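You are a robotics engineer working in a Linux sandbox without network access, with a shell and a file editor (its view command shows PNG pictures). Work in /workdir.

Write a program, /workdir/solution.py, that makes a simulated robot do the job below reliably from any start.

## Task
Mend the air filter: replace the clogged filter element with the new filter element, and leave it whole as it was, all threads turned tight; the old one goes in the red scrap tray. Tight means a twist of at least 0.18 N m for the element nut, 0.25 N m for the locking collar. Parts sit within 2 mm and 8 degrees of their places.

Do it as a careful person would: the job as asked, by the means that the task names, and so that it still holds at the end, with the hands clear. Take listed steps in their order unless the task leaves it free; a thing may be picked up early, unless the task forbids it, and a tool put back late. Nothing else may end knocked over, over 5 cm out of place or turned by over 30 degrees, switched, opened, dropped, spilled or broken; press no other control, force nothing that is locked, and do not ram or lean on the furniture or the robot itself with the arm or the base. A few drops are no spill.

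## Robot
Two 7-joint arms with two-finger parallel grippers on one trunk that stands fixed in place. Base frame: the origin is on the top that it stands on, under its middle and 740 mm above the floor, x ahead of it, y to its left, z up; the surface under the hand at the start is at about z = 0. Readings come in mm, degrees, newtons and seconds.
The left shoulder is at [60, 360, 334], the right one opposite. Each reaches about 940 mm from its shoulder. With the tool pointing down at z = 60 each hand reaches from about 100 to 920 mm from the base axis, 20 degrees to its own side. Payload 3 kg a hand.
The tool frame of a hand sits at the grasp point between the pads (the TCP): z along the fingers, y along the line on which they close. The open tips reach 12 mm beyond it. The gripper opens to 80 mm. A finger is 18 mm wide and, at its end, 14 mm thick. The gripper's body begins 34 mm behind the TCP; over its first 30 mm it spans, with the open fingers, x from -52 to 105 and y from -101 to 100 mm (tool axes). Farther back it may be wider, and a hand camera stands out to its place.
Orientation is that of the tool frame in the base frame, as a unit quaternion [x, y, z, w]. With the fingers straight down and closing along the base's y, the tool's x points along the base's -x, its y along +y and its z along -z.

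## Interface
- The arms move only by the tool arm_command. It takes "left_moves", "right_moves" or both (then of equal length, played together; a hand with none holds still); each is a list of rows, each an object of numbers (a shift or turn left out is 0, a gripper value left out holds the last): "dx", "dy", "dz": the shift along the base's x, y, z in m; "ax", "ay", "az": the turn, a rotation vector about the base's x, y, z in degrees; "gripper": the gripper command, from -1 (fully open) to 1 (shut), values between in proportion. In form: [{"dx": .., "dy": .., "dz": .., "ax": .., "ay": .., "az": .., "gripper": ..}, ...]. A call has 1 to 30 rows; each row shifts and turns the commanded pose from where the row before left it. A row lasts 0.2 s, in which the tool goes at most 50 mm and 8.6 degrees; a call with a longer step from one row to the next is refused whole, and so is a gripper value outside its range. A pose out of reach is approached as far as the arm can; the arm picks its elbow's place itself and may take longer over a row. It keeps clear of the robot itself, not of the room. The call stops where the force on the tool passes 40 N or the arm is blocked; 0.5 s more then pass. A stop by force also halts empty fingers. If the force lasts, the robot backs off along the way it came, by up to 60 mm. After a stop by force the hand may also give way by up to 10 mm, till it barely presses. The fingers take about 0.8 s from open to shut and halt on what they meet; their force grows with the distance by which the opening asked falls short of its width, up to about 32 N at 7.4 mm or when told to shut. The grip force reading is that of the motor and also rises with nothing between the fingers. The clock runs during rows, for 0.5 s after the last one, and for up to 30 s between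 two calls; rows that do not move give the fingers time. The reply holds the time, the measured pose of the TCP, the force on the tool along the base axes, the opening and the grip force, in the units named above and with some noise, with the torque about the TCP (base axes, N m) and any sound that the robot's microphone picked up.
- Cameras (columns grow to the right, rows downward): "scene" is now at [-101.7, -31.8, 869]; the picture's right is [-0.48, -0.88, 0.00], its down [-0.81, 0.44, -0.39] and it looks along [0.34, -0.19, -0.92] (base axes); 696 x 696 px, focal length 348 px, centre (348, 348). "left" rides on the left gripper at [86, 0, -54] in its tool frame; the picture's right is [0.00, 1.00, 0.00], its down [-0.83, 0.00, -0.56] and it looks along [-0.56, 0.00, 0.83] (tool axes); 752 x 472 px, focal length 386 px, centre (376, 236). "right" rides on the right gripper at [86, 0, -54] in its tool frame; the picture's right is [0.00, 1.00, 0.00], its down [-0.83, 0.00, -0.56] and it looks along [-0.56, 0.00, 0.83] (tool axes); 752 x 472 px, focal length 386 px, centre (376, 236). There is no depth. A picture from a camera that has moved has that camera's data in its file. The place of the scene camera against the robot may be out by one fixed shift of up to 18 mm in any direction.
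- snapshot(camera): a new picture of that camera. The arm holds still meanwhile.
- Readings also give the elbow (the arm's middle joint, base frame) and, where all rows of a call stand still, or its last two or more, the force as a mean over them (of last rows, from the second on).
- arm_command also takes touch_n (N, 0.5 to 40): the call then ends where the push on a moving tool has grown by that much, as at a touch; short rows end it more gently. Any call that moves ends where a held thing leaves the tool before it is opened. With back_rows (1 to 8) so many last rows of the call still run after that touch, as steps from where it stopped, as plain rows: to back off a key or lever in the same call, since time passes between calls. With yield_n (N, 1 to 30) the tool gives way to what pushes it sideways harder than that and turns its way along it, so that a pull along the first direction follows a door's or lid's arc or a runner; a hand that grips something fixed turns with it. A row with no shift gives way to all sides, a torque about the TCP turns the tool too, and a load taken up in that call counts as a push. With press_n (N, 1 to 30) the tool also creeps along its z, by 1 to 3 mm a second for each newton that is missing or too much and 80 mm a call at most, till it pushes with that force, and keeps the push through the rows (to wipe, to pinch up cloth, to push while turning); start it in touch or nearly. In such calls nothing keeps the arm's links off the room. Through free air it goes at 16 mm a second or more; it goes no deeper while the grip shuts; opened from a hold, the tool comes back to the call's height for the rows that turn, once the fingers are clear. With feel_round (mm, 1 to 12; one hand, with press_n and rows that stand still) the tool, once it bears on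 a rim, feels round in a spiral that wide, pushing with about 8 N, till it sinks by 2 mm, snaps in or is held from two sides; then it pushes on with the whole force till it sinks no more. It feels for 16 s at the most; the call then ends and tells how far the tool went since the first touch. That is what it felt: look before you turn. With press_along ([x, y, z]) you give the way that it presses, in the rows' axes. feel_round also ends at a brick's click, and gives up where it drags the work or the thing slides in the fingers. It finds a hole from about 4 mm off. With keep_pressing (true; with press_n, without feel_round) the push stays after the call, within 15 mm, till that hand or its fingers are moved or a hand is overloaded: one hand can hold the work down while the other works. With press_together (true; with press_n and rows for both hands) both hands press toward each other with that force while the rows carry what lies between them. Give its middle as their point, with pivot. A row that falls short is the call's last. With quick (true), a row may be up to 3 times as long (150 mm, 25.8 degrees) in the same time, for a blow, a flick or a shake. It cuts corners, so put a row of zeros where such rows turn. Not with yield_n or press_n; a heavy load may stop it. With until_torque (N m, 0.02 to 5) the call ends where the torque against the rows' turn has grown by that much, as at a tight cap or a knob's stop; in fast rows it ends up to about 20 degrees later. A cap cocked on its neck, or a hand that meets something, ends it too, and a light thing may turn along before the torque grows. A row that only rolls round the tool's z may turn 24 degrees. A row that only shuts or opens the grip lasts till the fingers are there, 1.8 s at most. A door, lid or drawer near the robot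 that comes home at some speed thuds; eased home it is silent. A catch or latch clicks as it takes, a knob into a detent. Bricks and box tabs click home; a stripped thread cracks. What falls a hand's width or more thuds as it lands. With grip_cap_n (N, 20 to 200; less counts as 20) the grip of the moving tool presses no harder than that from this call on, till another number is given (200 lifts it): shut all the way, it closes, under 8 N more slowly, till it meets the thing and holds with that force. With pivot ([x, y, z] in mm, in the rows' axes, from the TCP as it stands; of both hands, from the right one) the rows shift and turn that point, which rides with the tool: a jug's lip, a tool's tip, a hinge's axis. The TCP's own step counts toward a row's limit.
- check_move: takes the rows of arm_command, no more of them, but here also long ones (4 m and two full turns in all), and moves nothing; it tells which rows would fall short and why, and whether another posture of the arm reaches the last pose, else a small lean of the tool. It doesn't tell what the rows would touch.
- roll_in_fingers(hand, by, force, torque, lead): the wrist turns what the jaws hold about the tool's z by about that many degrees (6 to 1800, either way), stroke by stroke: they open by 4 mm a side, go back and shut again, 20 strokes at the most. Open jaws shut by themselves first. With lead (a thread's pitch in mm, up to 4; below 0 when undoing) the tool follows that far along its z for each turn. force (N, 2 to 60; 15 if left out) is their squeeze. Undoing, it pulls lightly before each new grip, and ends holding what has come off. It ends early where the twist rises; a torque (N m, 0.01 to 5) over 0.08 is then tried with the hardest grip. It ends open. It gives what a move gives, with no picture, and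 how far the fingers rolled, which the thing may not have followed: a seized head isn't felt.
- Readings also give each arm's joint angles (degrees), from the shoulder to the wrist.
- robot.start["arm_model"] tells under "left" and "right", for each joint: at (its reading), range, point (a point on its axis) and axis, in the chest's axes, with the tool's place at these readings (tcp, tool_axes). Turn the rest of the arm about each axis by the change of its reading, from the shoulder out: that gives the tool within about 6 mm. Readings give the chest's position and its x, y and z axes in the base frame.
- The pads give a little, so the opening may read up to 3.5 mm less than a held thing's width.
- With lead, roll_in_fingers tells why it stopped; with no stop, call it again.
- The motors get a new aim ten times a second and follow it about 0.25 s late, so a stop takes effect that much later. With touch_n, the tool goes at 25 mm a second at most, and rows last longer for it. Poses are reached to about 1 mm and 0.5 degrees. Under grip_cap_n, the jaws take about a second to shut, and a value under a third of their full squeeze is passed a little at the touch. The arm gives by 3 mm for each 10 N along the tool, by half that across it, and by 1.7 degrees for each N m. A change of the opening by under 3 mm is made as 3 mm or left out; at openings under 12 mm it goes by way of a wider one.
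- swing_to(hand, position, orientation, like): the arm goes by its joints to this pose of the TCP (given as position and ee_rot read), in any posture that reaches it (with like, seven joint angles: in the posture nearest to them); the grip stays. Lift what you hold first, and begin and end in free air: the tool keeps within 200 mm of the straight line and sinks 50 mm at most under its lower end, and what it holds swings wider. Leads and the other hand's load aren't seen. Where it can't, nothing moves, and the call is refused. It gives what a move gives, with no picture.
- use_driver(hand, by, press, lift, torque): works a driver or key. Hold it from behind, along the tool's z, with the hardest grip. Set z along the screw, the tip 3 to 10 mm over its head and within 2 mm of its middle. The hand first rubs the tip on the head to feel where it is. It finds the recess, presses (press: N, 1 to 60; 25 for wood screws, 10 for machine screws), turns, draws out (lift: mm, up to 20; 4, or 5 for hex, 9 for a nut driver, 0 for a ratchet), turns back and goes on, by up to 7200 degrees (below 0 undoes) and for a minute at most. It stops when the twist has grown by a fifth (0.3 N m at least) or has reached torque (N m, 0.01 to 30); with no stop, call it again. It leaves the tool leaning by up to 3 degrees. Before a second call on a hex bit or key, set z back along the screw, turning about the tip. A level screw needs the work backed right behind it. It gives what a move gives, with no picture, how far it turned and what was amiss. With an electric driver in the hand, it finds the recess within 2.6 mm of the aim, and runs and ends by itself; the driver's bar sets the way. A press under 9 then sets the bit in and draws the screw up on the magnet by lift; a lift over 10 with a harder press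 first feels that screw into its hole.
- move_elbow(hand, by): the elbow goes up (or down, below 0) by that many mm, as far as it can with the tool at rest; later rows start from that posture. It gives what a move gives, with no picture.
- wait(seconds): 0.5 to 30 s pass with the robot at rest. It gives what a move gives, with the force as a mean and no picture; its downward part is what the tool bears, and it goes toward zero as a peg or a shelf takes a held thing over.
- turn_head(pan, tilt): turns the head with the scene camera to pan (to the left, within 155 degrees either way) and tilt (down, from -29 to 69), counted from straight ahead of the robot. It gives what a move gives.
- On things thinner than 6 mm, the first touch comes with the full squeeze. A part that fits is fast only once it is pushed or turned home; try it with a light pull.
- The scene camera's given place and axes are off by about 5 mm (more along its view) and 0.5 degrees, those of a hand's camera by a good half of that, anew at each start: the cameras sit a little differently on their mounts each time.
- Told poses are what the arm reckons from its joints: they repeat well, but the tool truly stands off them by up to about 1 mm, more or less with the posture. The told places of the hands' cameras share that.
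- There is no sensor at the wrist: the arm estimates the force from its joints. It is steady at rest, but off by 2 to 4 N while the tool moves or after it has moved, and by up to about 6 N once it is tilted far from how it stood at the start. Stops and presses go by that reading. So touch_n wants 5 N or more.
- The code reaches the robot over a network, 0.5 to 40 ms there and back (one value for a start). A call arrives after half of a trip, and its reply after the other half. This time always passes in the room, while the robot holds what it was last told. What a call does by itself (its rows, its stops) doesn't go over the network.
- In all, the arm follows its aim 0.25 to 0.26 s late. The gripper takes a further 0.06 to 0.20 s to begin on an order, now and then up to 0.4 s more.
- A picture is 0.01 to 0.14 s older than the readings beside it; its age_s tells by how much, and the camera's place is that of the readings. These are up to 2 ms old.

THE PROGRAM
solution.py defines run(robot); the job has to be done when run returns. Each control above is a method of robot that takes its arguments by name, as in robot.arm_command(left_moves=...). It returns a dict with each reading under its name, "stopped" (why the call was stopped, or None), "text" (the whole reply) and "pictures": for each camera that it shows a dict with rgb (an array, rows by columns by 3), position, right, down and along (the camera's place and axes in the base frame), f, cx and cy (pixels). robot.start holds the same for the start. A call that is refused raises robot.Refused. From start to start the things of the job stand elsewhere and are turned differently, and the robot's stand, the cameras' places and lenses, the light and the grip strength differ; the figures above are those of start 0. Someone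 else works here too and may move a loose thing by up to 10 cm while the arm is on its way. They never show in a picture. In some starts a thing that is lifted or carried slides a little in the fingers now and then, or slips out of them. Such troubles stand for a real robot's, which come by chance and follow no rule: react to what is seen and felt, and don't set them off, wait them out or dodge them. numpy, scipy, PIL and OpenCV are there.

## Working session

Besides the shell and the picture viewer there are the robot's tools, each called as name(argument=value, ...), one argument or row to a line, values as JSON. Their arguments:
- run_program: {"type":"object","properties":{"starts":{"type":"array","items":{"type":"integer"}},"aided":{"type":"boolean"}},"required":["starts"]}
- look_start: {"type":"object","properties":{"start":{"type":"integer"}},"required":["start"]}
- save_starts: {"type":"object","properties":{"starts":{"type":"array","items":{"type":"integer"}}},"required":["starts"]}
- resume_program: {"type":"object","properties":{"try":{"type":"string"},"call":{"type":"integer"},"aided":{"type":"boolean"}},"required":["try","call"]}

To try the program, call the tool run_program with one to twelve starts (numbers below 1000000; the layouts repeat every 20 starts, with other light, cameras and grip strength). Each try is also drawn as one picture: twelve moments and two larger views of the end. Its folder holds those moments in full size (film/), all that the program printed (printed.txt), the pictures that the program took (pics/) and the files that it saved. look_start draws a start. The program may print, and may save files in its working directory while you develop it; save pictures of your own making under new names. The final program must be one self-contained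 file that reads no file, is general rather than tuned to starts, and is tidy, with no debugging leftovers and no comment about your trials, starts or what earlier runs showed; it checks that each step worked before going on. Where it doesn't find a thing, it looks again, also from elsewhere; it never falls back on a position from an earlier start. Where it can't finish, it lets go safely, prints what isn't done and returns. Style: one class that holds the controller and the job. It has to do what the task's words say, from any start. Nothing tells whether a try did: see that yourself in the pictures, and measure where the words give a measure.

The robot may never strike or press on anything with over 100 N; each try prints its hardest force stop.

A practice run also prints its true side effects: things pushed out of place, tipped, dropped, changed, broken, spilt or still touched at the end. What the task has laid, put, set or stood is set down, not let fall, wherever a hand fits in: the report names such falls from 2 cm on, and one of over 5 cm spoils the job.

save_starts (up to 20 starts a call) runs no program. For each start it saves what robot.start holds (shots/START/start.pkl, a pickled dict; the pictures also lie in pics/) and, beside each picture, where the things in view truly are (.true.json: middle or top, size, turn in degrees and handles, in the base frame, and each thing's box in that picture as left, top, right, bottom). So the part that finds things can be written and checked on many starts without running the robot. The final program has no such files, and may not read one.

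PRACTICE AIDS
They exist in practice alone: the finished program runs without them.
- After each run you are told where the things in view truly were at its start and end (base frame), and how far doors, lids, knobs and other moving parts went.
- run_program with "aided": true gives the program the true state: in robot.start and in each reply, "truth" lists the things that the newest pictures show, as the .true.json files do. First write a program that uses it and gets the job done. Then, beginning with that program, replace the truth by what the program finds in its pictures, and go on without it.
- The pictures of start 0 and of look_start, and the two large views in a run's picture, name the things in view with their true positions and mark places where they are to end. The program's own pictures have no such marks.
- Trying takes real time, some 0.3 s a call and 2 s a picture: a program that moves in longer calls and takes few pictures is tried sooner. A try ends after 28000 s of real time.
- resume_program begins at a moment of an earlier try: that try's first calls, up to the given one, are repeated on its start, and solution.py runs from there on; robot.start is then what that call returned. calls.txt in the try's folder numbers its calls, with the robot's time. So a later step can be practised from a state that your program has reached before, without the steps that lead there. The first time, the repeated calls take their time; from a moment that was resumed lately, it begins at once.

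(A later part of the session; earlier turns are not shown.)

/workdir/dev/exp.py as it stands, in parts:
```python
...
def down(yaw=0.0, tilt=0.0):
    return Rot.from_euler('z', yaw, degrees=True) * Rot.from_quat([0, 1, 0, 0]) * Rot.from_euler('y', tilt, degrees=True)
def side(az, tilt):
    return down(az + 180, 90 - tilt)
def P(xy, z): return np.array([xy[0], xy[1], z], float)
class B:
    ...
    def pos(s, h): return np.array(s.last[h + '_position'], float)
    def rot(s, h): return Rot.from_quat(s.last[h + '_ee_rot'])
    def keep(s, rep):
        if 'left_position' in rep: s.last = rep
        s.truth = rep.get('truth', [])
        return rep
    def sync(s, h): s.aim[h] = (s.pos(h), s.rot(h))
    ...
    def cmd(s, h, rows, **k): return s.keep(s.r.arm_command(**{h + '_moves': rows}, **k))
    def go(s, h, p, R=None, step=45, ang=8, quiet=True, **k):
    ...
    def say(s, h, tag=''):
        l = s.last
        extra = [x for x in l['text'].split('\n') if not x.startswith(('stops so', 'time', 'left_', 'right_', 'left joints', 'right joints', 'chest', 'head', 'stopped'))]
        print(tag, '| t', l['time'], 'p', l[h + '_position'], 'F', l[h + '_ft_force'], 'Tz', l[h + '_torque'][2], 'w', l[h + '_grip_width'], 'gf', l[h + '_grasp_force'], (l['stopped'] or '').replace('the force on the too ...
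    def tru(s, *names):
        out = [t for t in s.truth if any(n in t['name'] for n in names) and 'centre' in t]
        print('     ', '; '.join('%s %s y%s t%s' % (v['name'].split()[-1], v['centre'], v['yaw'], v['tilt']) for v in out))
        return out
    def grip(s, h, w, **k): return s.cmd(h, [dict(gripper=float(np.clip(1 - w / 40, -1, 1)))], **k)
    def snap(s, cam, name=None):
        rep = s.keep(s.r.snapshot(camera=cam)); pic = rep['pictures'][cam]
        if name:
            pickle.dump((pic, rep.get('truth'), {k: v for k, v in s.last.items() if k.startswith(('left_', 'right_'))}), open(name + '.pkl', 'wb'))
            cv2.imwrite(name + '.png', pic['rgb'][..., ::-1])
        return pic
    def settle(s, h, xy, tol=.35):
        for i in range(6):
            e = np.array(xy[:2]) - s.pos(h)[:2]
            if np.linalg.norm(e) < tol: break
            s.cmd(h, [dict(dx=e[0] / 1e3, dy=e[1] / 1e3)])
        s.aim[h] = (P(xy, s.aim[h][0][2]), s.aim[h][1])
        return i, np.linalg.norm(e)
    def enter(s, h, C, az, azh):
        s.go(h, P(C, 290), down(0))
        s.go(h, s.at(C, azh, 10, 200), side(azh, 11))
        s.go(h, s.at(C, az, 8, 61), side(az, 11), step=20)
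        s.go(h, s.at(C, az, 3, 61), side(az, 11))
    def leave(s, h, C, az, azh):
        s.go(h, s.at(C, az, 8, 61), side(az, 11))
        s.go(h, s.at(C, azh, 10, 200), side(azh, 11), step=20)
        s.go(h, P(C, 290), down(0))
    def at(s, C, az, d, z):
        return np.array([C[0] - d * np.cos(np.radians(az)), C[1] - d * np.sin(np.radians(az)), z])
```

```bash
cd /workdir; tail -1 runs/016_start0/calls.txt; cat dev/exp.py > solution.py; cat >> solution.py <<'EOF'

def run(robot):
    b = B(robot); h = 'left'
    C = np.array([280, -40.]); R = down(-45); b.aim[h] = (b.pos(h), R)
    b.snap(h)
    for i in range(4):
        rep = b.keep(robot.roll_in_fingers(hand=h, by=900, force=20, lead=1.25, torque=0.3)); b.say(h, 'roll'); b.tru('nut', 'baffle', 'seal', 'new')
        if rep['fingers rolled'] < 700: break
    for i in range(2):
        rep = b.keep(robot.roll_in_fingers(hand=h, by=90, force=20, lead=1.25, torque=0.3)); b.say(h, 'roll again'); b.tru('nut', 'baffle', 'seal', 'new')
    b.sync(h); b.grip(h, 60); b.go(h, P(C, 200)); b.go(h, P(C, 260), R)
    S = (261, 152)
    b.go(h, P(S, 260), R); b.go(h, P(S, 130), R); b.settle(h, S); b.snap(h, 'stack_pre'); b.go(h, P(S, 96.5), R, step=10); b.grip(h, 0)
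    b.go(h, P(S, 260), R, step=15); b.go(h, P(C, 260), R, step=20); b.settle(h, C); b.snap(h, 'stack_over'); b.tru('collar', 'guard', 'bowl')
    b.go(h, P(C, 175), R, step=5, touch_n=6); b.settle(h, C); b.tru('collar', 'guard', 'bowl')
    b.go(h, P(C, 145), R, step=2, touch_n=6); b.tru('collar', 'guard', 'bowl'); b.snap(h, 'stack_on')
    b.cmd(h, [dict()] * 2, press_n=8, feel_round=3); b.say(h, 'feel'); b.tru('collar', 'guard', 'bowl'); b.sync(h)
    b.grip(h, 80); b.tru('collar', 'guard', 'bowl'); b.go(h, P(C, 220), R)
    a0, a1 = -115, -65
    b.enter(h, C, a1, -130); b.snap(h, 'side_on')
    def arc(a, e, z, d=3, per=8, **k):
        n = int(np.ceil(abs(e - a) / per))
        way = [(b.at(C, x, d, z), side(x, 11)) for x in np.linspace(a, e, n + 1)[1:]]
        rows, end = b.rows(h, way, 45, 8.5)
        rep = b.cmd(h, rows, **k); b.aim[h] = end
        if rep['stopped']: b.sync(h)
        return rep
    def az():
        z = b.rot(h).apply([0, 0, 1]); return np.degrees(np.arctan2(z[1], z[0]))
    turned = 0; stops = 0
    for i in range(40):
        z = 65 - 1.5 * turned / 360
        b.go(h, b.at(C, a1, 3, z), side(a1, 11)); b.grip(h, 0); T0 = b.last['left_torque'][2]
        rep = arc(a1, a0, z - .4, per=8 if turned < 900 else 4, until_torque=0.5); turned += a1 - az()
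        if i % 3 == 0 or rep['stopped'] or turned > 900: b.say(h, 'stroke %d %d T0 %.2f' % (i, turned, T0)); b.tru('collar', 'guard', 'bowl')
        b.grip(h, 72)
        if rep['stopped']: print('   after open', b.last['left_torque']); stops += 1
        arc(az(), a1, z)
        if stops == 3: break
    b.grip(h, 80); b.tru('collar')
    b.leave(h, C, a1, -130); b.snap(h, 'end')
EOF
```

```text
291 528.8 s arm_command
```

resume_program(
  try="016_start0",
  call=291,
  aided=true,
)

```text
start 0: the program crashed; ended at 675 s after 11 calls; force stops 0; side effects: none; picture: runs/017_start0/film.png
truly, at the start (base frame, mm): new filter element middle [292.0, -195.0, 18.0], turned 57.0 degrees; clear filter bowl middle [280.0, -40.0, 111.0], turned -90.0 degrees; slotted guard middle [280.0, -40.0, 100.0], turned -90.0 degrees; element nut middle [280.0, -40.0, 129.0], turned -90.0 degrees; locking collar middle [280.0, -40.0, 58.0], turned -90.0 degrees; scrap top [184.0, -244.0, 4.0], turned -109.0 degrees; filter leaflet middle [618.0, -143.0, 133.0], turned -92.0 degrees
truly, at the end (base frame, mm): swirl ring middle [280.0, -40.0, 65.0], turned -88.0 degrees; new filter element middle [280.0, -41.0, 88.0], turned 64.0 degrees; element seal middle [280.0, -40.0, 110.0], turned -69.0 degrees; baffle disc middle [280.0, -40.0, 118.0], turned -91.0 degrees; clear filter bowl middle [261.0, 152.0, 55.0], turned -89.0 degrees; slotted guard middle [260.0, 152.0, 44.0], turned -89.0 degrees; element nut middle [280.0, -40.0, 129.0], turned -157.0 degrees; locking collar middle [260.0, 152.0, 9.0], turned -66.0 degrees; clogged filter element middle [189.0, -233.0, 22.0], turned -127.0 degrees; scrap top [184.0, -244.0, 4.0], turned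 -109.0 degrees; red scrap tray middle [184.0, -244.0, 11.0], turned -109.0 degrees; exhaust ring middle [246.0, 341.0, 20.0], turned -90.0 degrees; fleece disc middle [322.0, 345.0, 30.0], turned -90.0 degrees; ribbed grip middle [398.0, 345.0, 54.0], turned -90.0 degrees; filter leaflet middle [618.0, -143.0, 133.0], turned -92.0 degrees; housing parts board middle [320.0, 415.0, 14.0], turned -90.0 degrees
 nut [280.0, -40.0, 129.0] y-156.0 t0
roll again | t 660.7 p [280.1, -40.1, 136.2] F [-0.3, -2.2, -0.5] Tz -0.02 w 38.7 gf 0.1 the twist at the wrist rose to the torque asked for fingers rolled: 1.0 strokes: 2
      element [280.0, -41.0, 88.0] y64.0 t0; seal [280.0, -40.0, 110.0] y-69.0 t0; disc [280.0, -40.0, 118.0] y-91.0 t0; nut [280.0, -40.0, 129.0] y-156.0 t0
roll again | t 669.6 p [279.9, -39.9, 136.5] F [-0.9, -2.0, -0.9] Tz -0.02 w 38.4 gf 0.1  fingers rolled: 90.0 strokes: 2
      element [280.0, -41.0, 88.0] y64.0 t0; seal [280.0, -40.0, 110.0] y-69.0 t0; disc [280.0, -40.0, 118.0] y-91.0 t0; nut [280.0, -40.0, 129.0] y-157.0 t0
go [280. -40. 260.] | t 673.5 p [279.2, -40.3, 218.4] F [-1.2, -1.0, -1.4] Tz -0.04 w 60.5 gf 0.0  left hand out of reach, approached as far as the arm can: row 5 (row 5: joint 2, 7 at its end (1 is at the shoulder); short by 2.0 mm and 4.0 degrees)
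go [261. 152. 260.] | t 674.5 p [272.1, 17.4, 231.9] F [-1.0, -1.8, -0.7] Tz -0.04 w 60.5 gf 0.0  left hand out of reach, approached as far as the arm can: row 2 (row 2: joint 2, 7 at its end (1 is at the shoulder); short by 20.0 mm and 1.0 degrees)
go [261. 152. 130.] | t 675.2 p [267.9, 33.5, 218.9] F [-0.5, -1.5, -0.3] Tz 0.08 w 60.5 gf 0.1  left hand out of reach, approached as far as the arm can: row 1 (row 1: joint 2, 7 at its end (1 is at the shoulder); short by 22.0 mm and 1.0 degrees)
Traceback (most recent call last):
  File "solution.py", line 87, in run
    b.go(h, P(S, 260), R); b.go(h, P(S, 130), R); b.settle(h, S); b.snap(h, 'stack_pre'); b.go(h, P(S, 96.5), R, step=10); b.grip(h, 0)
                                                  ~~~~~~~~^^^^^^
  File "solution.py", line 61, in settle
    s.cmd(h, [dict(dx=e[0] / 1e3, dy=e[1] / 1e3)])
    ~~~~~^^^^^^^^^^^^^^^^^^^^^^^^^^^^^^^^^^^^^^^^^
  File "solution.py", line 30, in cmd
    def cmd(s, h, rows, **k): return s.keep(s.r.arm_command(**{h + '_moves': rows}, **k))
                                            ~~~~~~~~~~~~~~~^^^^^^^^^^^^^^^^^^^^^^^^^^^^^
Refused: row 1 steps farther than a row can; nothing moved
```

```bash
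cd /workdir; cut -c1-330 $(ls -d runs/*|tail -1)/printed.txt | head -40
```

```text
roll | t 589.4 p [280.2, -40.0, 137.4] F [-0.6, -2.3, -0.3] Tz -0.16 w 38.4 gf 0.0  fingers rolled: 900.0 strokes: 6
      element [280.0, -41.0, 88.0] y64.0 t0; seal [280.0, -40.0, 110.0] y-68.0 t0; disc [280.0, -40.0, 118.0] y-89.0 t0; nut [280.0, -40.0, 131.0] y104.0 t0
roll | t 649.2 p [280.0, -40.1, 136.4] F [-0.9, -0.9, -0.4] Tz 0.06 w 38.1 gf 0.1 the twist at the wrist rose to the torque asked for fingers rolled: 687.0 strokes: 6
      element [280.0, -41.0, 88.0] y64.0 t0; seal [280.0, -40.0, 110.0] y-69.0 t0; disc [280.0, -40.0, 118.0] y-90.0 t0; nut [280.0, -40.0, 129.0] y-156.0 t0
roll again | t 660.7 p [280.1, -40.1, 136.2] F [-0.3, -2.2, -0.5] Tz -0.02 w 38.7 gf 0.1 the twist at the wrist rose to the torque asked for fingers rolled: 1.0 strokes: 2
      element [280.0, -41.0, 88.0] y64.0 t0; seal [280.0, -40.0, 110.0] y-69.0 t0; disc [280.0, -40.0, 118.0] y-91.0 t0; nut [280.0, -40.0, 129.0] y-156.0 t0
roll again | t 669.6 p [279.9, -39.9, 136.5] F [-0.9, -2.0, -0.9] Tz -0.02 w 38.4 gf 0.1  fingers rolled: 90.0 strokes: 2
      element [280.0, -41.0, 88.0] y64.0 t0; seal [280.0, -40.0, 110.0] y-69.0 t0; disc [280.0, -40.0, 118.0] y-91.0 t0; nut [280.0, -40.0, 129.0] y-157.0 t0
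go [280. -40. 260.] | t 673.5 p [279.2, -40.3, 218.4] F [-1.2, -1.0, -1.4] Tz -0.04 w 60.5 gf 0.0  left hand out of reach, approached as far as the arm can: row 5 (row 5: joint 2, 7 at its end (1 is at the shoulder); short by 2.0 mm and 4.0 degrees)
go [261. 152. 260.] | t 674.5 p [272.1, 17.4, 231.9] F [-1.0, -1.8, -0.7] Tz -0.04 w 60.5 gf 0.0  left hand out of reach, approached as far as the arm can: row 2 (row 2: joint 2, 7 at its end (1 is at the shoulder); short by 20.0 mm and 1.0 degrees)
go [261. 152. 130.] | t 675.2 p [267.9, 33.5, 218.9] F [-0.5, -1.5, -0.3] Tz 0.08 w 60.5 gf 0.1  left hand out of reach, approached as far as the arm can: row 1 (row 1: joint 2, 7 at its end (1 is at the shoulder); short by 22.0 mm and 1.0 degrees)
Traceback (most recent call last):
  File "solution.py", line 87, in run
    b.go(h, P(S, 260), R); b.go(h, P(S, 130), R); b.settle(h, S); b.snap(h, 'stack_pre'); b.go(h, P(S, 96.5), R, step=10); b.grip(h, 0)
                                                  ~~~~~~~~^^^^^^
  File "solution.py", line 61, in settle
    s.cmd(h, [dict(dx=e[0] / 1e3, dy=e[1] / 1e3)])
    ~~~~~^^^^^^^^^^^^^^^^^^^^^^^^^^^^^^^^^^^^^^^^^
  File "solution.py", line 30, in cmd
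    def cmd(s, h, rows, **k): return s.keep(s.r.arm_command(**{h + '_moves': rows}, **k))
                                            ~~~~~~~~~~~~~~~^^^^^^^^^^^^^^^^^^^^^^^^^^^^^
Refused: row 1 steps farther than a row can; nothing moved
```

```bash
cd /workdir; python - <<'EOF'
s=open('solution.py').read()
s=s.replace("""    for i in range(2):
        rep = b.keep(robot.roll_in_fingers(hand=h, by=90, force=20, lead=1.25, torque=0.3)); b.say(h, 'roll again'); b.tru('nut', 'baffle', 'seal', 'new')
    b.sync(h); b.grip(h, 60); b.go(h, P(C, 200)); b.go(h, P(C, 260), R)
""","""    def back():
        b.sync(h); b.grip(h, 50)
        d = b.last['left_joint angles'][6] - q0[6]; print('q', b.last['left_joint angles'], b.rot(h).as_euler('zyx', degrees=True))
        for sg in (1,):
            n = int(abs(d) / 20) + 1
            b.cmd(h, [dict(az=-d / n * SG)] * n)
        b.sync(h); print('q', b.last['left_joint angles'])
    for tq in (.3, .4, .4, .5, .6, .8):
        rep = b.keep(robot.roll_in_fingers(hand=h, by=60, force=40, lead=1.25, torque=tq)); b.say(h, 'roll again %s' % tq); b.tru('nut', 'baffle', 'seal', 'new')
    back()
    b.grip(h, 60); b.go(h, P(C, 200)); b.go(h, P(C, 260), R)
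""")
s=s.replace("""    b.snap(h)
    for i in range(4):""","""    b.snap(h); q0 = b.last['left_joint angles']; print(q0)
    m = robot.start.get('arm_model'); print(m and m['left']['axis'][6], m and m['left']['tool_axes'])
    b.cmd(h, [dict(az=2)]); SG = np.sign(b.last['left_joint angles'][6] - q0[6]); print(SG)
    for i in range(4):""")
open('solution.py','w').write(s)
EOF
```

```text
(no output)
```

resume_program(
  try="016_start0",
  call=291,
  aided=true,
)

```text
start 0: the program ran to its end; ended at 1012 s after 169 calls; force stops 0; side effects: none; picture: runs/018_start0/film.png
truly, at the start (base frame, mm): new filter element middle [292.0, -195.0, 18.0], turned 57.0 degrees; clear filter bowl middle [280.0, -40.0, 111.0], turned -90.0 degrees; slotted guard middle [280.0, -40.0, 100.0], turned -90.0 degrees; element nut middle [280.0, -40.0, 129.0], turned -90.0 degrees; locking collar middle [280.0, -40.0, 58.0], turned -90.0 degrees; scrap top [184.0, -244.0, 4.0], turned -109.0 degrees; filter leaflet middle [618.0, -143.0, 133.0], turned -92.0 degrees
truly, at the end (base frame, mm): swirl ring middle [280.0, -40.0, 65.0], turned -89.0 degrees; baffle disc middle [280.0, -40.0, 118.0], turned -96.0 degrees; clear filter bowl middle [279.0, -40.0, 110.0], turned -90.0 degrees; slotted guard middle [280.0, -40.0, 100.0], turned -89.0 degrees; element nut middle [280.0, -40.0, 129.0], turned -163.0 degrees; locking collar middle [280.0, -40.0, 58.0], turned -91.0 degrees; clogged filter element middle [189.0, -233.0, 22.0], turned -127.0 degrees; scrap top [184.0, -244.0, 4.0], turned -109.0 degrees; red scrap tray middle [184.0, -244.0, 11.0], turned -109.0 degrees; filter leaflet middle [618.0, -143.0, 133.0], turned -92.0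 degrees
0, -37.3, 63.9] F [-1.2, 0.3, 1.7] Tz 0.32 w 57.6 gf 31.6 
      bowl [279.0, -40.0, 111.0] y-90.0 t0; guard [280.0, -40.0, 100.0] y-89.0 t0; collar [280.0, -40.0, 61.0] y143.0 t0
stroke 12 651 T0 0.15 | t 922.3 p [280.9, -37.4, 63.7] F [-3.9, -1.9, 4.6] Tz 0.2 w 58.2 gf 31.6 
      bowl [279.0, -40.0, 111.0] y-90.0 t0; guard [280.0, -40.0, 100.0] y-89.0 t0; collar [280.0, -40.0, 60.0] y-8.0 t0
stroke 15 801 T0 0.46 | t 943.9 p [280.7, -37.8, 62.9] F [-1.5, -4.1, 1.4] Tz 0.2 w 58.2 gf 31.9 
      bowl [279.0, -40.0, 111.0] y-90.0 t0; guard [280.0, -40.0, 100.0] y-89.0 t0; collar [280.0, -40.0, 59.0] y-159.0 t0
stroke 17 900 T0 0.17 | t 958.6 p [281.1, -37.0, 62.2] F [-3.2, 0.0, -0.2] Tz 0.37 w 57.9 gf 32.0 
      bowl [279.0, -40.0, 111.0] y-90.0 t0; guard [280.0, -40.0, 100.0] y-89.0 t0; collar [280.0, -40.0, 59.0] y102.0 t0
stroke 18 950 T0 0.44 | t 967.0 p [280.9, -37.2, 62.5] F [-1.0, 0.2, 3.7] Tz 0.11 w 57.6 gf 31.5 
      bowl [279.0, -40.0, 111.0] y-90.0 t0; guard [280.0, -40.0, 100.0] y-89.0 t0; collar [280.0, -40.0, 59.0] y51.0 t0
stroke 19 1000 T0 0.30 | t 975.5 p [281.0, -37.2, 62.0] F [-1.0, -0.8, 0.4] Tz 0.38 w 58.2 gf 31.7 
      bowl [279.0, -40.0, 111.0] y-90.0 t0; guard [280.0, -40.0, 100.0] y-89.0 t0; collar [280.0, -40.0, 59.0] y1.0 t0
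stroke 20 1050 T0 0.37 | t 983.8 p [280.9, -37.3, 62.1] F [-1.3, 0.9, 3.8] Tz 0.29 w 58.2 gf 32.0 
      bowl [279.0, -40.0, 111.0] y-90.0 t0; guard [280.0, -40.0, 100.0] y-89.0 t0; collar [280.0, -40.0, 58.0] y-50.0 t0
stroke 21 1088 T0 0.45 | t 992.2 p [280.1, -37.0, 62.0] F [-3.3, 1.1, 2.1] Tz 0.81 w 57.9 gf 32.3 stopped in row 11 (left hand): the torque grew by the amount asked
      bowl [279.0, -40.0, 110.0] y-90.0 t0; guard [280.0, -40.0, 100.0] y-89.0 t0; collar [280.0, -40.0, 58.0] y-89.0 t0
   after open [0.06, -0.15, 0.3]
stroke 22 1089 T0 0.25 | t 997.9 p [278.3, -37.5, 60.1] F [-1.5, 0.3, 0.9] Tz -0.31 w 58.2 gf 31.4 stopped in row 2 (left hand): the torque grew by the amount asked
      bowl [279.0, -40.0, 110.0] y-90.0 t0; guard [280.0, -40.0, 100.0] y-89.0 t0; collar [280.0, -40.0, 58.0] y-90.0 t0
   after open [0.08, -0.27, 0.37]
stroke 23 1089 T0 0.45 | t 1002.7 p [278.3, -36.8, 60.0] F [-2.0, -0.9, 0.1] Tz -0.27 w 58.2 gf 31.8 stopped in row 2 (left hand): the torque grew by the amount asked
      bowl [279.0, -40.0, 110.0] y-90.0 t0; guard [280.0, -40.0, 100.0] y-89.0 t0; collar [280.0, -40.0, 58.0] y-91.0 t0
   after open [0.11, -0.25, 0.41]
      collar [280.0, -40.0, 58.0] y-91.0 t0
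```

```bash
cd /workdir; cut -c1-280 $(ls -d runs/*|tail -1)/printed.txt | head -48
```

```text
[28.5, 5.7, 31.8, 146.0, -5.6, 29.2, 25.8]
[0.0009, 0.0003, 1.0] [[-1.0, -0.0007, 0.0009], [-0.0007, 1.0, -0.0003], [-0.0009, -0.0003, -1.0]]
1.0
roll | t 590.3 p [279.7, -39.5, 137.6] F [-0.6, -1.7, 0.4] Tz -0.01 w 39.4 gf 0.0  fingers rolled: 900.0 strokes: 6
      element [280.0, -41.0, 88.0] y64.0 t0; seal [280.0, -40.0, 110.0] y-68.0 t0; disc [280.0, -40.0, 118.0] y-89.0 t0; nut [280.0, -40.0, 131.0] y108.0 t0
roll | t 670.5 p [280.7, -39.4, 136.5] F [-0.7, -1.8, -0.4] Tz 0.09 w 38.1 gf 0.0 the twist at the wrist rose to the torque asked for fingers rolled: 836.0 strokes: 8
      element [280.0, -41.0, 88.0] y64.0 t0; seal [280.0, -40.0, 110.0] y-69.0 t0; disc [280.0, -40.0, 118.0] y-91.0 t0; nut [280.0, -40.0, 129.0] y-156.0 t0
roll | t 712.2 p [280.1, -39.6, 136.8] F [-0.6, -2.0, -0.5] Tz 0.01 w 38.1 gf 0.0 the twist at the wrist rose to the torque asked for fingers rolled: 166.0 strokes: 6
      element [280.0, -41.0, 88.0] y63.0 t0; seal [280.0, -40.0, 110.0] y-70.0 t0; disc [280.0, -40.0, 118.0] y-92.0 t0; nut [280.0, -40.0, 129.0] y-157.0 t0
roll again 0.3 | t 724.2 p [280.1, -39.8, 136.7] F [0.1, -2.0, -1.2] Tz -0.09 w 38.1 gf 0.2 the twist at the wrist rose to the torque asked for fingers rolled: 1.0 strokes: 2
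      element [280.0, -41.0, 88.0] y63.0 t0; seal [280.0, -40.0, 110.0] y-70.0 t0; disc [280.0, -40.0, 118.0] y-92.0 t0; nut [280.0, -40.0, 129.0] y-157.0 t0
roll again 0.4 | t 740.9 p [280.5, -39.5, 136.8] F [-2.1, -0.7, -0.1] Tz -0.15 w 38.1 gf 0.0  fingers rolled: 60.0 strokes: 3
      element [280.0, -41.0, 88.0] y63.0 t0; seal [280.0, -40.0, 110.0] y-71.0 t0; disc [280.0, -40.0, 118.0] y-94.0 t0; nut [280.0, -40.0, 129.0] y-160.0 t0
roll again 0.4 | t 753.3 p [280.8, -39.3, 136.7] F [-1.7, -0.6, -1.1] Tz -0.06 w 39.0 gf 0.1 the twist at the wrist rose to the torque asked for fingers rolled: 11.0 strokes: 2
      element [280.0, -41.0, 88.0] y63.0 t0; seal [280.0, -40.0, 110.0] y-71.0 t0; disc [280.0, -40.0, 118.0] y-94.0 t0; nut [280.0, -40.0, 129.0] y-160.0 t0
roll again 0.5 | t 760.8 p [280.5, -40.3, 136.5] F [-1.4, -1.3, -1.7] Tz -0.1 w 37.8 gf 0.1  fingers rolled: 60.0 strokes: 1
      element [280.0, -41.0, 88.0] y62.0 t0; seal [280.0, -40.0, 110.0] y-71.0 t0; disc [280.0, -40.0, 118.0] y-95.0 t0; nut [280.0, -40.0, 129.0] y-161.0 t0
roll again 0.6 | t 767.8 p [280.4, -40.0, 136.2] F [-1.2, -1.0, 0.4] Tz -0.01 w 39.0 gf 0.0  fingers rolled: 60.0 strokes: 1
      element [280.0, -41.0, 88.0] y62.0 t0; seal [280.0, -40.0, 110.0] y-72.0 t0; disc [280.0, -40.0, 118.0] y-95.0 t0; nut [280.0, -40.0, 129.0] y-162.0 t0
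roll again 0.8 | t 781.6 p [280.8, -39.8, 136.6] F [-1.3, -1.6, -0.8] Tz -0.16 w 39.0 gf 0.1  fingers rolled: 60.0 strokes: 1
      element [280.0, -41.0, 88.0] y62.0 t0; seal [280.0, -40.0, 110.0] y-72.0 t0; disc [280.0, -40.0, 118.0] y-96.0 t0; nut [280.0, -40.0, 129.0] y-163.0 t0
q [-17.7, 24.2, 74.2, 143.6, -40.7, 36.3, -198.4] [108.1  -0.3 179.5]
q [18.8, 7.4, 40.9, 145.5, -10.3, 29.7, 4.8]
      bowl [280.0, -41.0, 219.0] y-89.0 t0; guard [280.0, -41.0, 208.0] y-89.0 t0; collar [279.0, -41.0, 167.0] y-66.0 t0
      bowl [281.0, -41.0, 134.0] y-89.0 t0; guard [280.0, -41.0, 123.0] y-89.0 t0; collar [280.0, -41.0, 81.0] y-65.0 t0
go [280. -40. 145.] | t 812.9 p [280.3, -40.1, 152.9] F [-2.1, -1.4, 0.3] Tz -0.07 w 37.8 gf 31.9 stopped in row 13 (left hand): changed by as much as was asked
      bowl [280.0, -40.0, 111.0] y-89.0 t0; guard [280.0, -40.0, 100.0] y-89.0 t0; collar [280.0, -40.0, 63.0] y-72.0 t0
feel | t 821.5 p [278.6, -39.1, 152.7] F [-0.5, -2.0, -0.3] Tz -0.11 w 37.8 gf 31.5 stopped in row 2 (left hand): it sank and bears again, or is held from two sides the left tool went since the first touch: [-1.9, 1.3, -0.1]
      bowl [279.0, -40.0, 111.0] y-90.0 t0; guard [279.0, -40.0, 100.0] y-89.0 t0; collar [280.0, -40.0, 63.0] y-72.0 t0
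      bowl [279.0, -40.0, 111.0] y-90.0 t0; guard [280.0, -40.0, 100.0] y-89.0 t0; collar [280.0, -40.0, 63.0] y-72.0 t0
stroke 0 49 T0 0.34 | t 835.6 p [280.9, -37.5, 65.9] F [-3.5, -3.1, -0.4] Tz 0.39 w 57.9 gf 31.8 
      bowl [279.0, -40.0, 111.0] y-90.0 t0; guard [280.0, -40.0, 100.0] y-89.0 t0; collar [280.0, -40.0, 63.0] y-122.0 t0
stroke 3 200 T0 0.07 | t 856.9 p [280.9, -37.4, 65.5] F [0.0, -3.2, 1.2] Tz 0.43 w 58.2 gf 31.6 
      bowl [279.0, -40.0, 111.0] y-90.0 t0; guard [280.0, -40.0, 100.0] y-89.0 t0; collar [280.0, -40.0, 62.0] y86.0 t0
stroke 6 351 T0 0.38 | t 878.5 p [281.3, -36.7, 64.6] F [-0.6, 0.4, 1.4] Tz 0.31 w 57.9 gf 32.1 
      bowl [279.0, -40.0, 111.0] y-90.0 t0; guard [280.0, -40.0, 100.0] y-89.0 t0; collar [280.0, -40.0, 61.0] y-64.0 t0
stroke 9 501 T0 0.14 | t 900.4 p [281.0, -37.3, 63.9] F [-1.2, 0.3, 1.7] Tz 0.32 w 57.6 gf 31.6 
      bowl [279.0, -40.0, 111.0] y-90.0 t0; guard [280.0, -40.0, 100.0] y-89.0 t0; collar [280.0, -40.0, 61.0] y143.0 t0
stroke 12 651 T0 0.15 | t 922.3 p [280.9, -37.4, 63.7] F [-3.9, -1.9, 4.6] Tz 0.2 w 58.2 gf 31.6 
      bowl [279.0, -40.0, 111.0] y-90.0 t0; guard [280.0, -40.0, 100.0] y-89.0 t0; collar [280.0, -40.0, 60.0] y-8.0 t0
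stroke 15 801 T0 0.46 | t 943.9 p [280.7, -37.8, 62.9] F [-1.5, -4.1, 1.4] Tz 0.2 w 58.2 gf 31.9 
      bowl [279.0, -40.0, 111.0] y-90.0 t0; guard [280.0, -40.0, 100.0] y-89.0 t0; collar [280.0, -40.0, 59.0] y-159.0 t0
stroke 17 900 T0 0.17 | t 958.6 p [281.1, -37.0, 62.2] F [-3.2, 0.0, -0.2] Tz 0.37 w 57.9 gf 32.0 
      bowl [279.0, -40.0, 111.0] y-90.0 t0; guard [280.0, -40.0, 100.0] y-89.0 t0; collar [280.0, -40.0, 59.0] y102.0 t0
stroke 18 950 T0 0.44 | t 967.0 p [280.9, -37.2, 62.5] F [-1.0, 0.2, 3.7] Tz 0.11 w 57.6 gf 31.5 
      bowl [279.0, -40.0, 111.0] y-90.0 t0; guard [280.0, -40.0, 100.0] y-89.0 t0; collar [280.0, -40.0, 59.0] y51.0 t0
stroke 19 1000 T0 0.30 | t 975.5 p [281.0, -37.2, 62.0] F [-1.0, -0.8, 0.4] Tz 0.38 w 58.2 gf 31.7 
      bowl [279.0, -40.0, 111.0] y-90.0 t0; guard [280.0, -40.0, 100.0] y-89.0 t0; collar [280.0, -40.0, 59.0] y1.0 t0
```

```bash
cd /workdir; python - <<'EOF'
import json,numpy as np,pickle
for s in range(20):
    T={}
    for c in ('scene','left','right'):
        for t in json.load(open(f'shots/{s}/pics/000_{c}.true.json'))['things']: T[t['name']]=t
    C=np.array(T['locking collar']['centre'][:2]); L=T['filter leaflet']; 
    ne=T.get('new filter element',{}).get('centre',[0,0])[:2]; tr=T['scrap']['top'][:2]
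    d=pickle.load(open(f'shots/{s}/start.pkl','rb'))
    print(s,C,'leaf',L['centre'][:2],L['yaw'],'rel',np.array(L['centre'][:2])-C,'new',np.array(ne)-C,'tray',np.array(tr)-C,T['scrap']['yaw'],'L',np.round(d['left_position']),'R',np.round(d['right_position']),d['head pan, tilt'], round(d['pictures']['left']['f']),round(d['pictures']['scene']['f']))
print(d.keys()); print(d['arm_model'])
EOF
grep -n "^\[" runs/014_start2/printed.txt | head -12
```

```text
0 [280. -40.] leaf [618.0, -143.0] -92.0 rel [ 338. -103.] new [  12. -155.] tray [ -96. -204.] -109.0 L [409. -41. 449.] R [ 440. -505.  363.] [-28.5, 67.1] 386 348
1 [230.  10.] leaf [492.0, -107.0] -89.0 rel [ 262. -117.] new [101. -45.] tray [  -5. -230.] -90.0 L [593. 127. 445.] R [ 432. -307.  414.] [-13.3, 58.3] 386 279
2 [180.  60.] leaf [391.0, 114.0] -85.0 rel [211.  54.] new [-171. -164.] tray [ -13. -173.] 69.0 L [483. 232. 411.] R [ 516. -165.  417.] [-23.7, 68.8] 386 322
3 [280.  10.] leaf [478.0, 30.0] -91.0 rel [198.  20.] new [ 36. -88.] tray [-107. -112.] -83.0 L [514. 194. 436.] R [ 611. -278.  364.] [-3.3, 68.3] 386 272
4 [280.  60.] leaf [559.0, -35.0] -104.0 rel [279. -95.] new [ -52. -190.] tray [  46. -170.] -9.0 L [583. 224. 377.] R [ 545. -188.  396.] [2.8, 62.7] 386 348
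5 [280.  60.] leaf [525.0, -33.0] -93.0 rel [245. -93.] new [-88. -48.] tray [ -24. -213.] 81.0 L [653. 228. 424.] R [ 498. -200.  432.] [1.6, 66.2] 386 272
6 [230.  10.] leaf [533.0, 13.0] -82.0 rel [303.   3.] new [  49. -136.] tray [-98. -28.] -175.0 L [495. 204. 397.] R [ 464. -142.  402.] [-15.7, 71.2] 386 288
7 [280.  60.] leaf [554.0, -50.0] -91.0 rel [ 274. -110.] new [72. -9.] tray [-111. -152.] 70.0 L [504. 289. 448.] R [ 606. -171.  444.] [5.2, 68.8] 386 296
8 [280.  60.] leaf [529.0, 166.0] -72.0 rel [249. 106.] new [  49. -163.] tray [-132. -143.] 74.0 L [561. 219. 389.] R [ 628. -210.  374.] [5.2, 68.8] 386 344
9 [280.  10.] leaf [562.0, 86.0] -95.0 rel [282.  76.] new [ 123. -144.] tray [  -5. -230.] -90.0 L [478.  86. 438.] R [ 481. -394.  389.] [-21.1, 64.7] 386 279
10 [280. -40.] leaf [520.0, -23.0] -86.0 rel [240.  17.] new [-78. -33.] tray [  -5. -230.] -90.0 L [603.  37. 411.] R [ 432. -487.  428.] [-4.5, 56.8] 386 326
11 [280.  60.] leaf [555.0, 2.0] -85.0 rel [275. -58.] new [-90. -39.] tray [  60. -154.] 63.0 L [605. 304. 358.] R [ 518. -184.  440.] [3.7, 66.7] 386 298
12 [280.  60.] leaf [542.0, -63.0] -84.0 rel [ 262. -123.] new [82.  7.] tray [ -67. -173.] -83.0 L [486. 192. 446.] R [ 621. -253.  405.] [-8.1, 67.3] 386 330
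13 [280.  60.] leaf [591.0, 92.0] -81.0 rel [311.  32.] new [-135.   -7.] tray [  61. -116.] 9.0 L [633. 270. 422.] R [ 498. -169.  344.] [18.1, 56.6] 386 281
14 [280.  60.] leaf [536.0, -1.0] -90.0 rel [256. -61.] new [   9. -120.] tray [  -5. -230.] -90.0 L [520. 136. 383.] R [ 598. -259.  350.] [-15.1, 65.6] 386 330
15 [280.  60.] leaf [537.0, -75.0] -96.0 rel [ 257. -135.] new [-92.  45.] tray [  50. -162.] 94.0 L [609. 218. 358.] R [ 598. -286.  344.] [-8.4, 66.9] 386 283
16 [280.  60.] leaf [574.0, 113.0] -101.0 rel [294.  53.] new [ 98. -43.] tray [  15. -204.] 45.0 L [644. 273. 410.] R [ 522. -211.  370.] [1.9, 63.5] 386 309
17 [280.  60.] leaf [542.0, 4.0] -75.0 rel [262. -56.] new [ 78. -36.] tray [-133. -109.] -176.0 L [513. 309. 429.] R [ 533. -183.  370.] [-6.0, 69.1] 386 299
18 [280. -40.] leaf [606.0, -79.0] -96.0 rel [326. -39.] new [ 40. -83.] tray [-94. -88.] -165.0 L [552.  21. 431.] R [ 431. -293.  360.] [-19.1, 67.9] 386 330
19 [230.  10.] leaf [453.0, -1.0] -102.0 rel [223. -11.] new [ 34. -98.] tray [-116. -102.] -95.0 L [585. 196. 367.] R [ 525. -297.  344.] [-24.8, 68.8] 386 353
dict_keys(['stopped', 'text', 'time', 'left_position', 'left_ee_rot', 'left_ft_force', 'left_torque', 'left_grip_width', 'left_grasp_force', 'left_joint angles', 'left_elbow', 'right_position', 'right_ee_rot', 'right_ft_force', 'right_torque', 'right_grip_width', 'right_grasp_force', 'right_joint angles', 'right_elbow', 'chest position', 'chest axes', 'head pan, tilt', 'pictures', 'arm_model'])
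{'left': {'at': [10.19, -0.93, 7.08, 114.3, 0.1, 66.69, 17.23], 'range': [[-164.0, 164.0], [-99.0, 99.0], [-164.0, 164.0], [6.0, 174.0], [-164.0, 164.0], [-33.0, 179.0], [-209.0, 119.0]], 'point': [[60.0, 360.0, 0.0], [60.0, 360.0, 0.0], [55.0, 360.9, 316.0], [133.7, 336.4, 317.3], [501.6, 222.2, 240.6], [501.6, 222.2, 240.6], [585.6, 196.2, 133.5]], 'axis': [[0.0, 0.0, -1.0], [0.1769, 0.9842, 0.0], [0.0159, -0.0029, -0.9999], [0.2969, 0.9549, 0.002], [-0.8767, 0.2717, 0.3969], [0.2962, 0.9551, 0.0003], [0.0012, -0.0007, 1.0]], 'slides': [False, False, False, False, False, False, False], 'tcp': [585.4, 196.3, 33.5], 'tool_axes': [[-1.0, 0.0, 0.0012], [0.0, 1.0, 0.0007], [-0.0012, 0.0007, -1.0]]}, 'right': {'at': [3.02, -13.9, 4.49, 132.16, 1.22, 61.77, 6.69], 'range': [[-164.0, 164.0], [-99.0, 99.0], [-164.0, 164.0], [6.0, 174.0], [-164.0, 164.0], [-33.0, 179.0], [-209.0, 119.0]], 'point': [[60.0, -360.0, 0.0], [60.0, -360.0, 0.0], [-15.8, -364.0, 306.8], [63.6, -353.3, 326.5], [437.9, -307.0, 217.1], [437.9, -307.0, 217.1], [525.2, -296.6, 110.0]], 'axis': [[0.0, 0.0, 1.0], [-0.0527, 0.9986, 0.0], [-0.24, -0.0127, 0.9707], [-0.1284, 0.9915, -0.0188], [0.8743, 0.1042, -0.474], [-0.1184, 0.993, -0.0001], [-0.0012, -0.0002, -1.0]], 'slides': [False, False, False, False, False, False, False], 'tcp': [525.1, -296.6, 10.0], 'tool_axes': [[-1.0, -0.0018, 0.0012], [-0.0018, 1.0, -0.0002], [-0.0012, -0.0002, -1.0]]}}
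13:[24.5, 28.0, 8.0, 166.9, 116.8, 82.0, -15.3] [256.0, 257.9, 574.8]
17:[24.0, 28.4, 9.2, 168.2, 121.5, 83.5, -16.8] [258.1, 258.0, 572.9]
19:[25.8, 27.4, 5.6, 160.6, 98.4, 77.6, -8.5] [252.9, 258.0, 577.0]
21:[23.0, 28.5, 9.8, 168.4, 121.3, 83.3, -17.2] [258.9, 260.0, 572.9]
23:[25.7, 27.8, 5.5, 157.7, 90.7, 76.7, -5.8] [255.0, 258.0, 575.0]
25:[21.9, 28.7, 10.8, 168.5, 121.5, 83.0, -17.7] [261.0, 263.0, 572.0]
27:[24.7, 27.9, 6.5, 157.5, 89.9, 76.2, -5.6] [255.9, 259.2, 575.1]
29:[35.3, -28.2, 35.1, 146.6, 5.4, 78.2, 57.1] [-41.0, 373.1, 644.0]
```

```bash
cd /workdir; cat dev/exp.py > solution.py; cat >> solution.py <<'EOF'

def run(robot):
    b = B(robot)
    T = {t['name']: t for t in robot.start['truth']}
    C = np.array(T['locking collar']['centre'][:2])
    rest = dict(left=[430, 360, 600], right=[430, -360, 600])
    b.go('right', rest['right'], down(0))
    h = 'left'
    def look(cam, yaw, tilt):
        R = down(yaw, tilt); return np.array(cam, float) - R.apply([86, 0, -54]), R
    b.go(h, *look((240, 0, 520), 0, 34)); b.snap(h, 'sv0'); b.snap('scene', 'sc')
    b.go(h, *look((C[0] + 10, C[1], 500), 0, 28)); b.snap(h, 'sv1')
    for t in b.truth: T[t['name']] = t
    pickle.dump(T, open('T.pkl', 'wb'))
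    b.go(h, P(C, 300), down(0)); b.snap(h, 'k0')
    b.go(h, P(C, 195), down(0)); b.snap(h, 'k1')
    b.go(h, P(C, 195), down(-90)); b.snap(h, 'k2')
    b.go(h, P(C, 195), down(-175)); b.snap(h, 'k3')
    b.go(h, P(C, 300), down(-175)); b.snap(h, 'k4')
    b.go(h, P(C, 300), down(-90)); b.go(h, P(C, 290), down(0))
    def ok(h, way):
        rows, _ = b.rows(h, way, 400, 40)
        r = robot.check_move(**{h + '_moves': rows})['text']
        if 'every row is in reach' in r: return '#'
        return 'b' if "robot's body" in r else 'o' if 'other arm' in r else 'j' if 'joint' in r else 's' if 'itself' in r else '?'
    for h, sg in (('left', 1), ('right', -1)):
        if h == 'right':
            b.go('left', rest['left'], down(0)); b.go(h, P(C, 450), down(0)); b.go(h, P(C, 290), down(0))
        t0 = time.time()
        print(h, 'side -160..-30', ''.join(ok(h, [(b.at(C, -130 * sg, 10, 200), side(-130 * sg, 11)), (b.at(C, az * sg, 10, 200), side(az * sg, 11)), (b.at(C, az * sg, 3, 61), side(az * sg, 11))]) for az in range(-160, -29, 10)), '%.1f s' % (time.time() - t0))
        for name, xy in (('tray', T['scrap']['top'][:2]), ('new', T['new filter element']['centre'][:2])):
            out = []
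            for tilt in (0, 25, -25):
                out.append(''.join(ok(h, [(P(C, 290), down(yaw * sg / 2)), (P(xy, 200), down(yaw * sg, tilt)), (P(xy, 35), down(yaw * sg, tilt))]) for yaw in (45, 0, -45, -90, -135, -180, -225)))
            print('  ', name, xy, *out)
EOF
```

```text
(no output)
```

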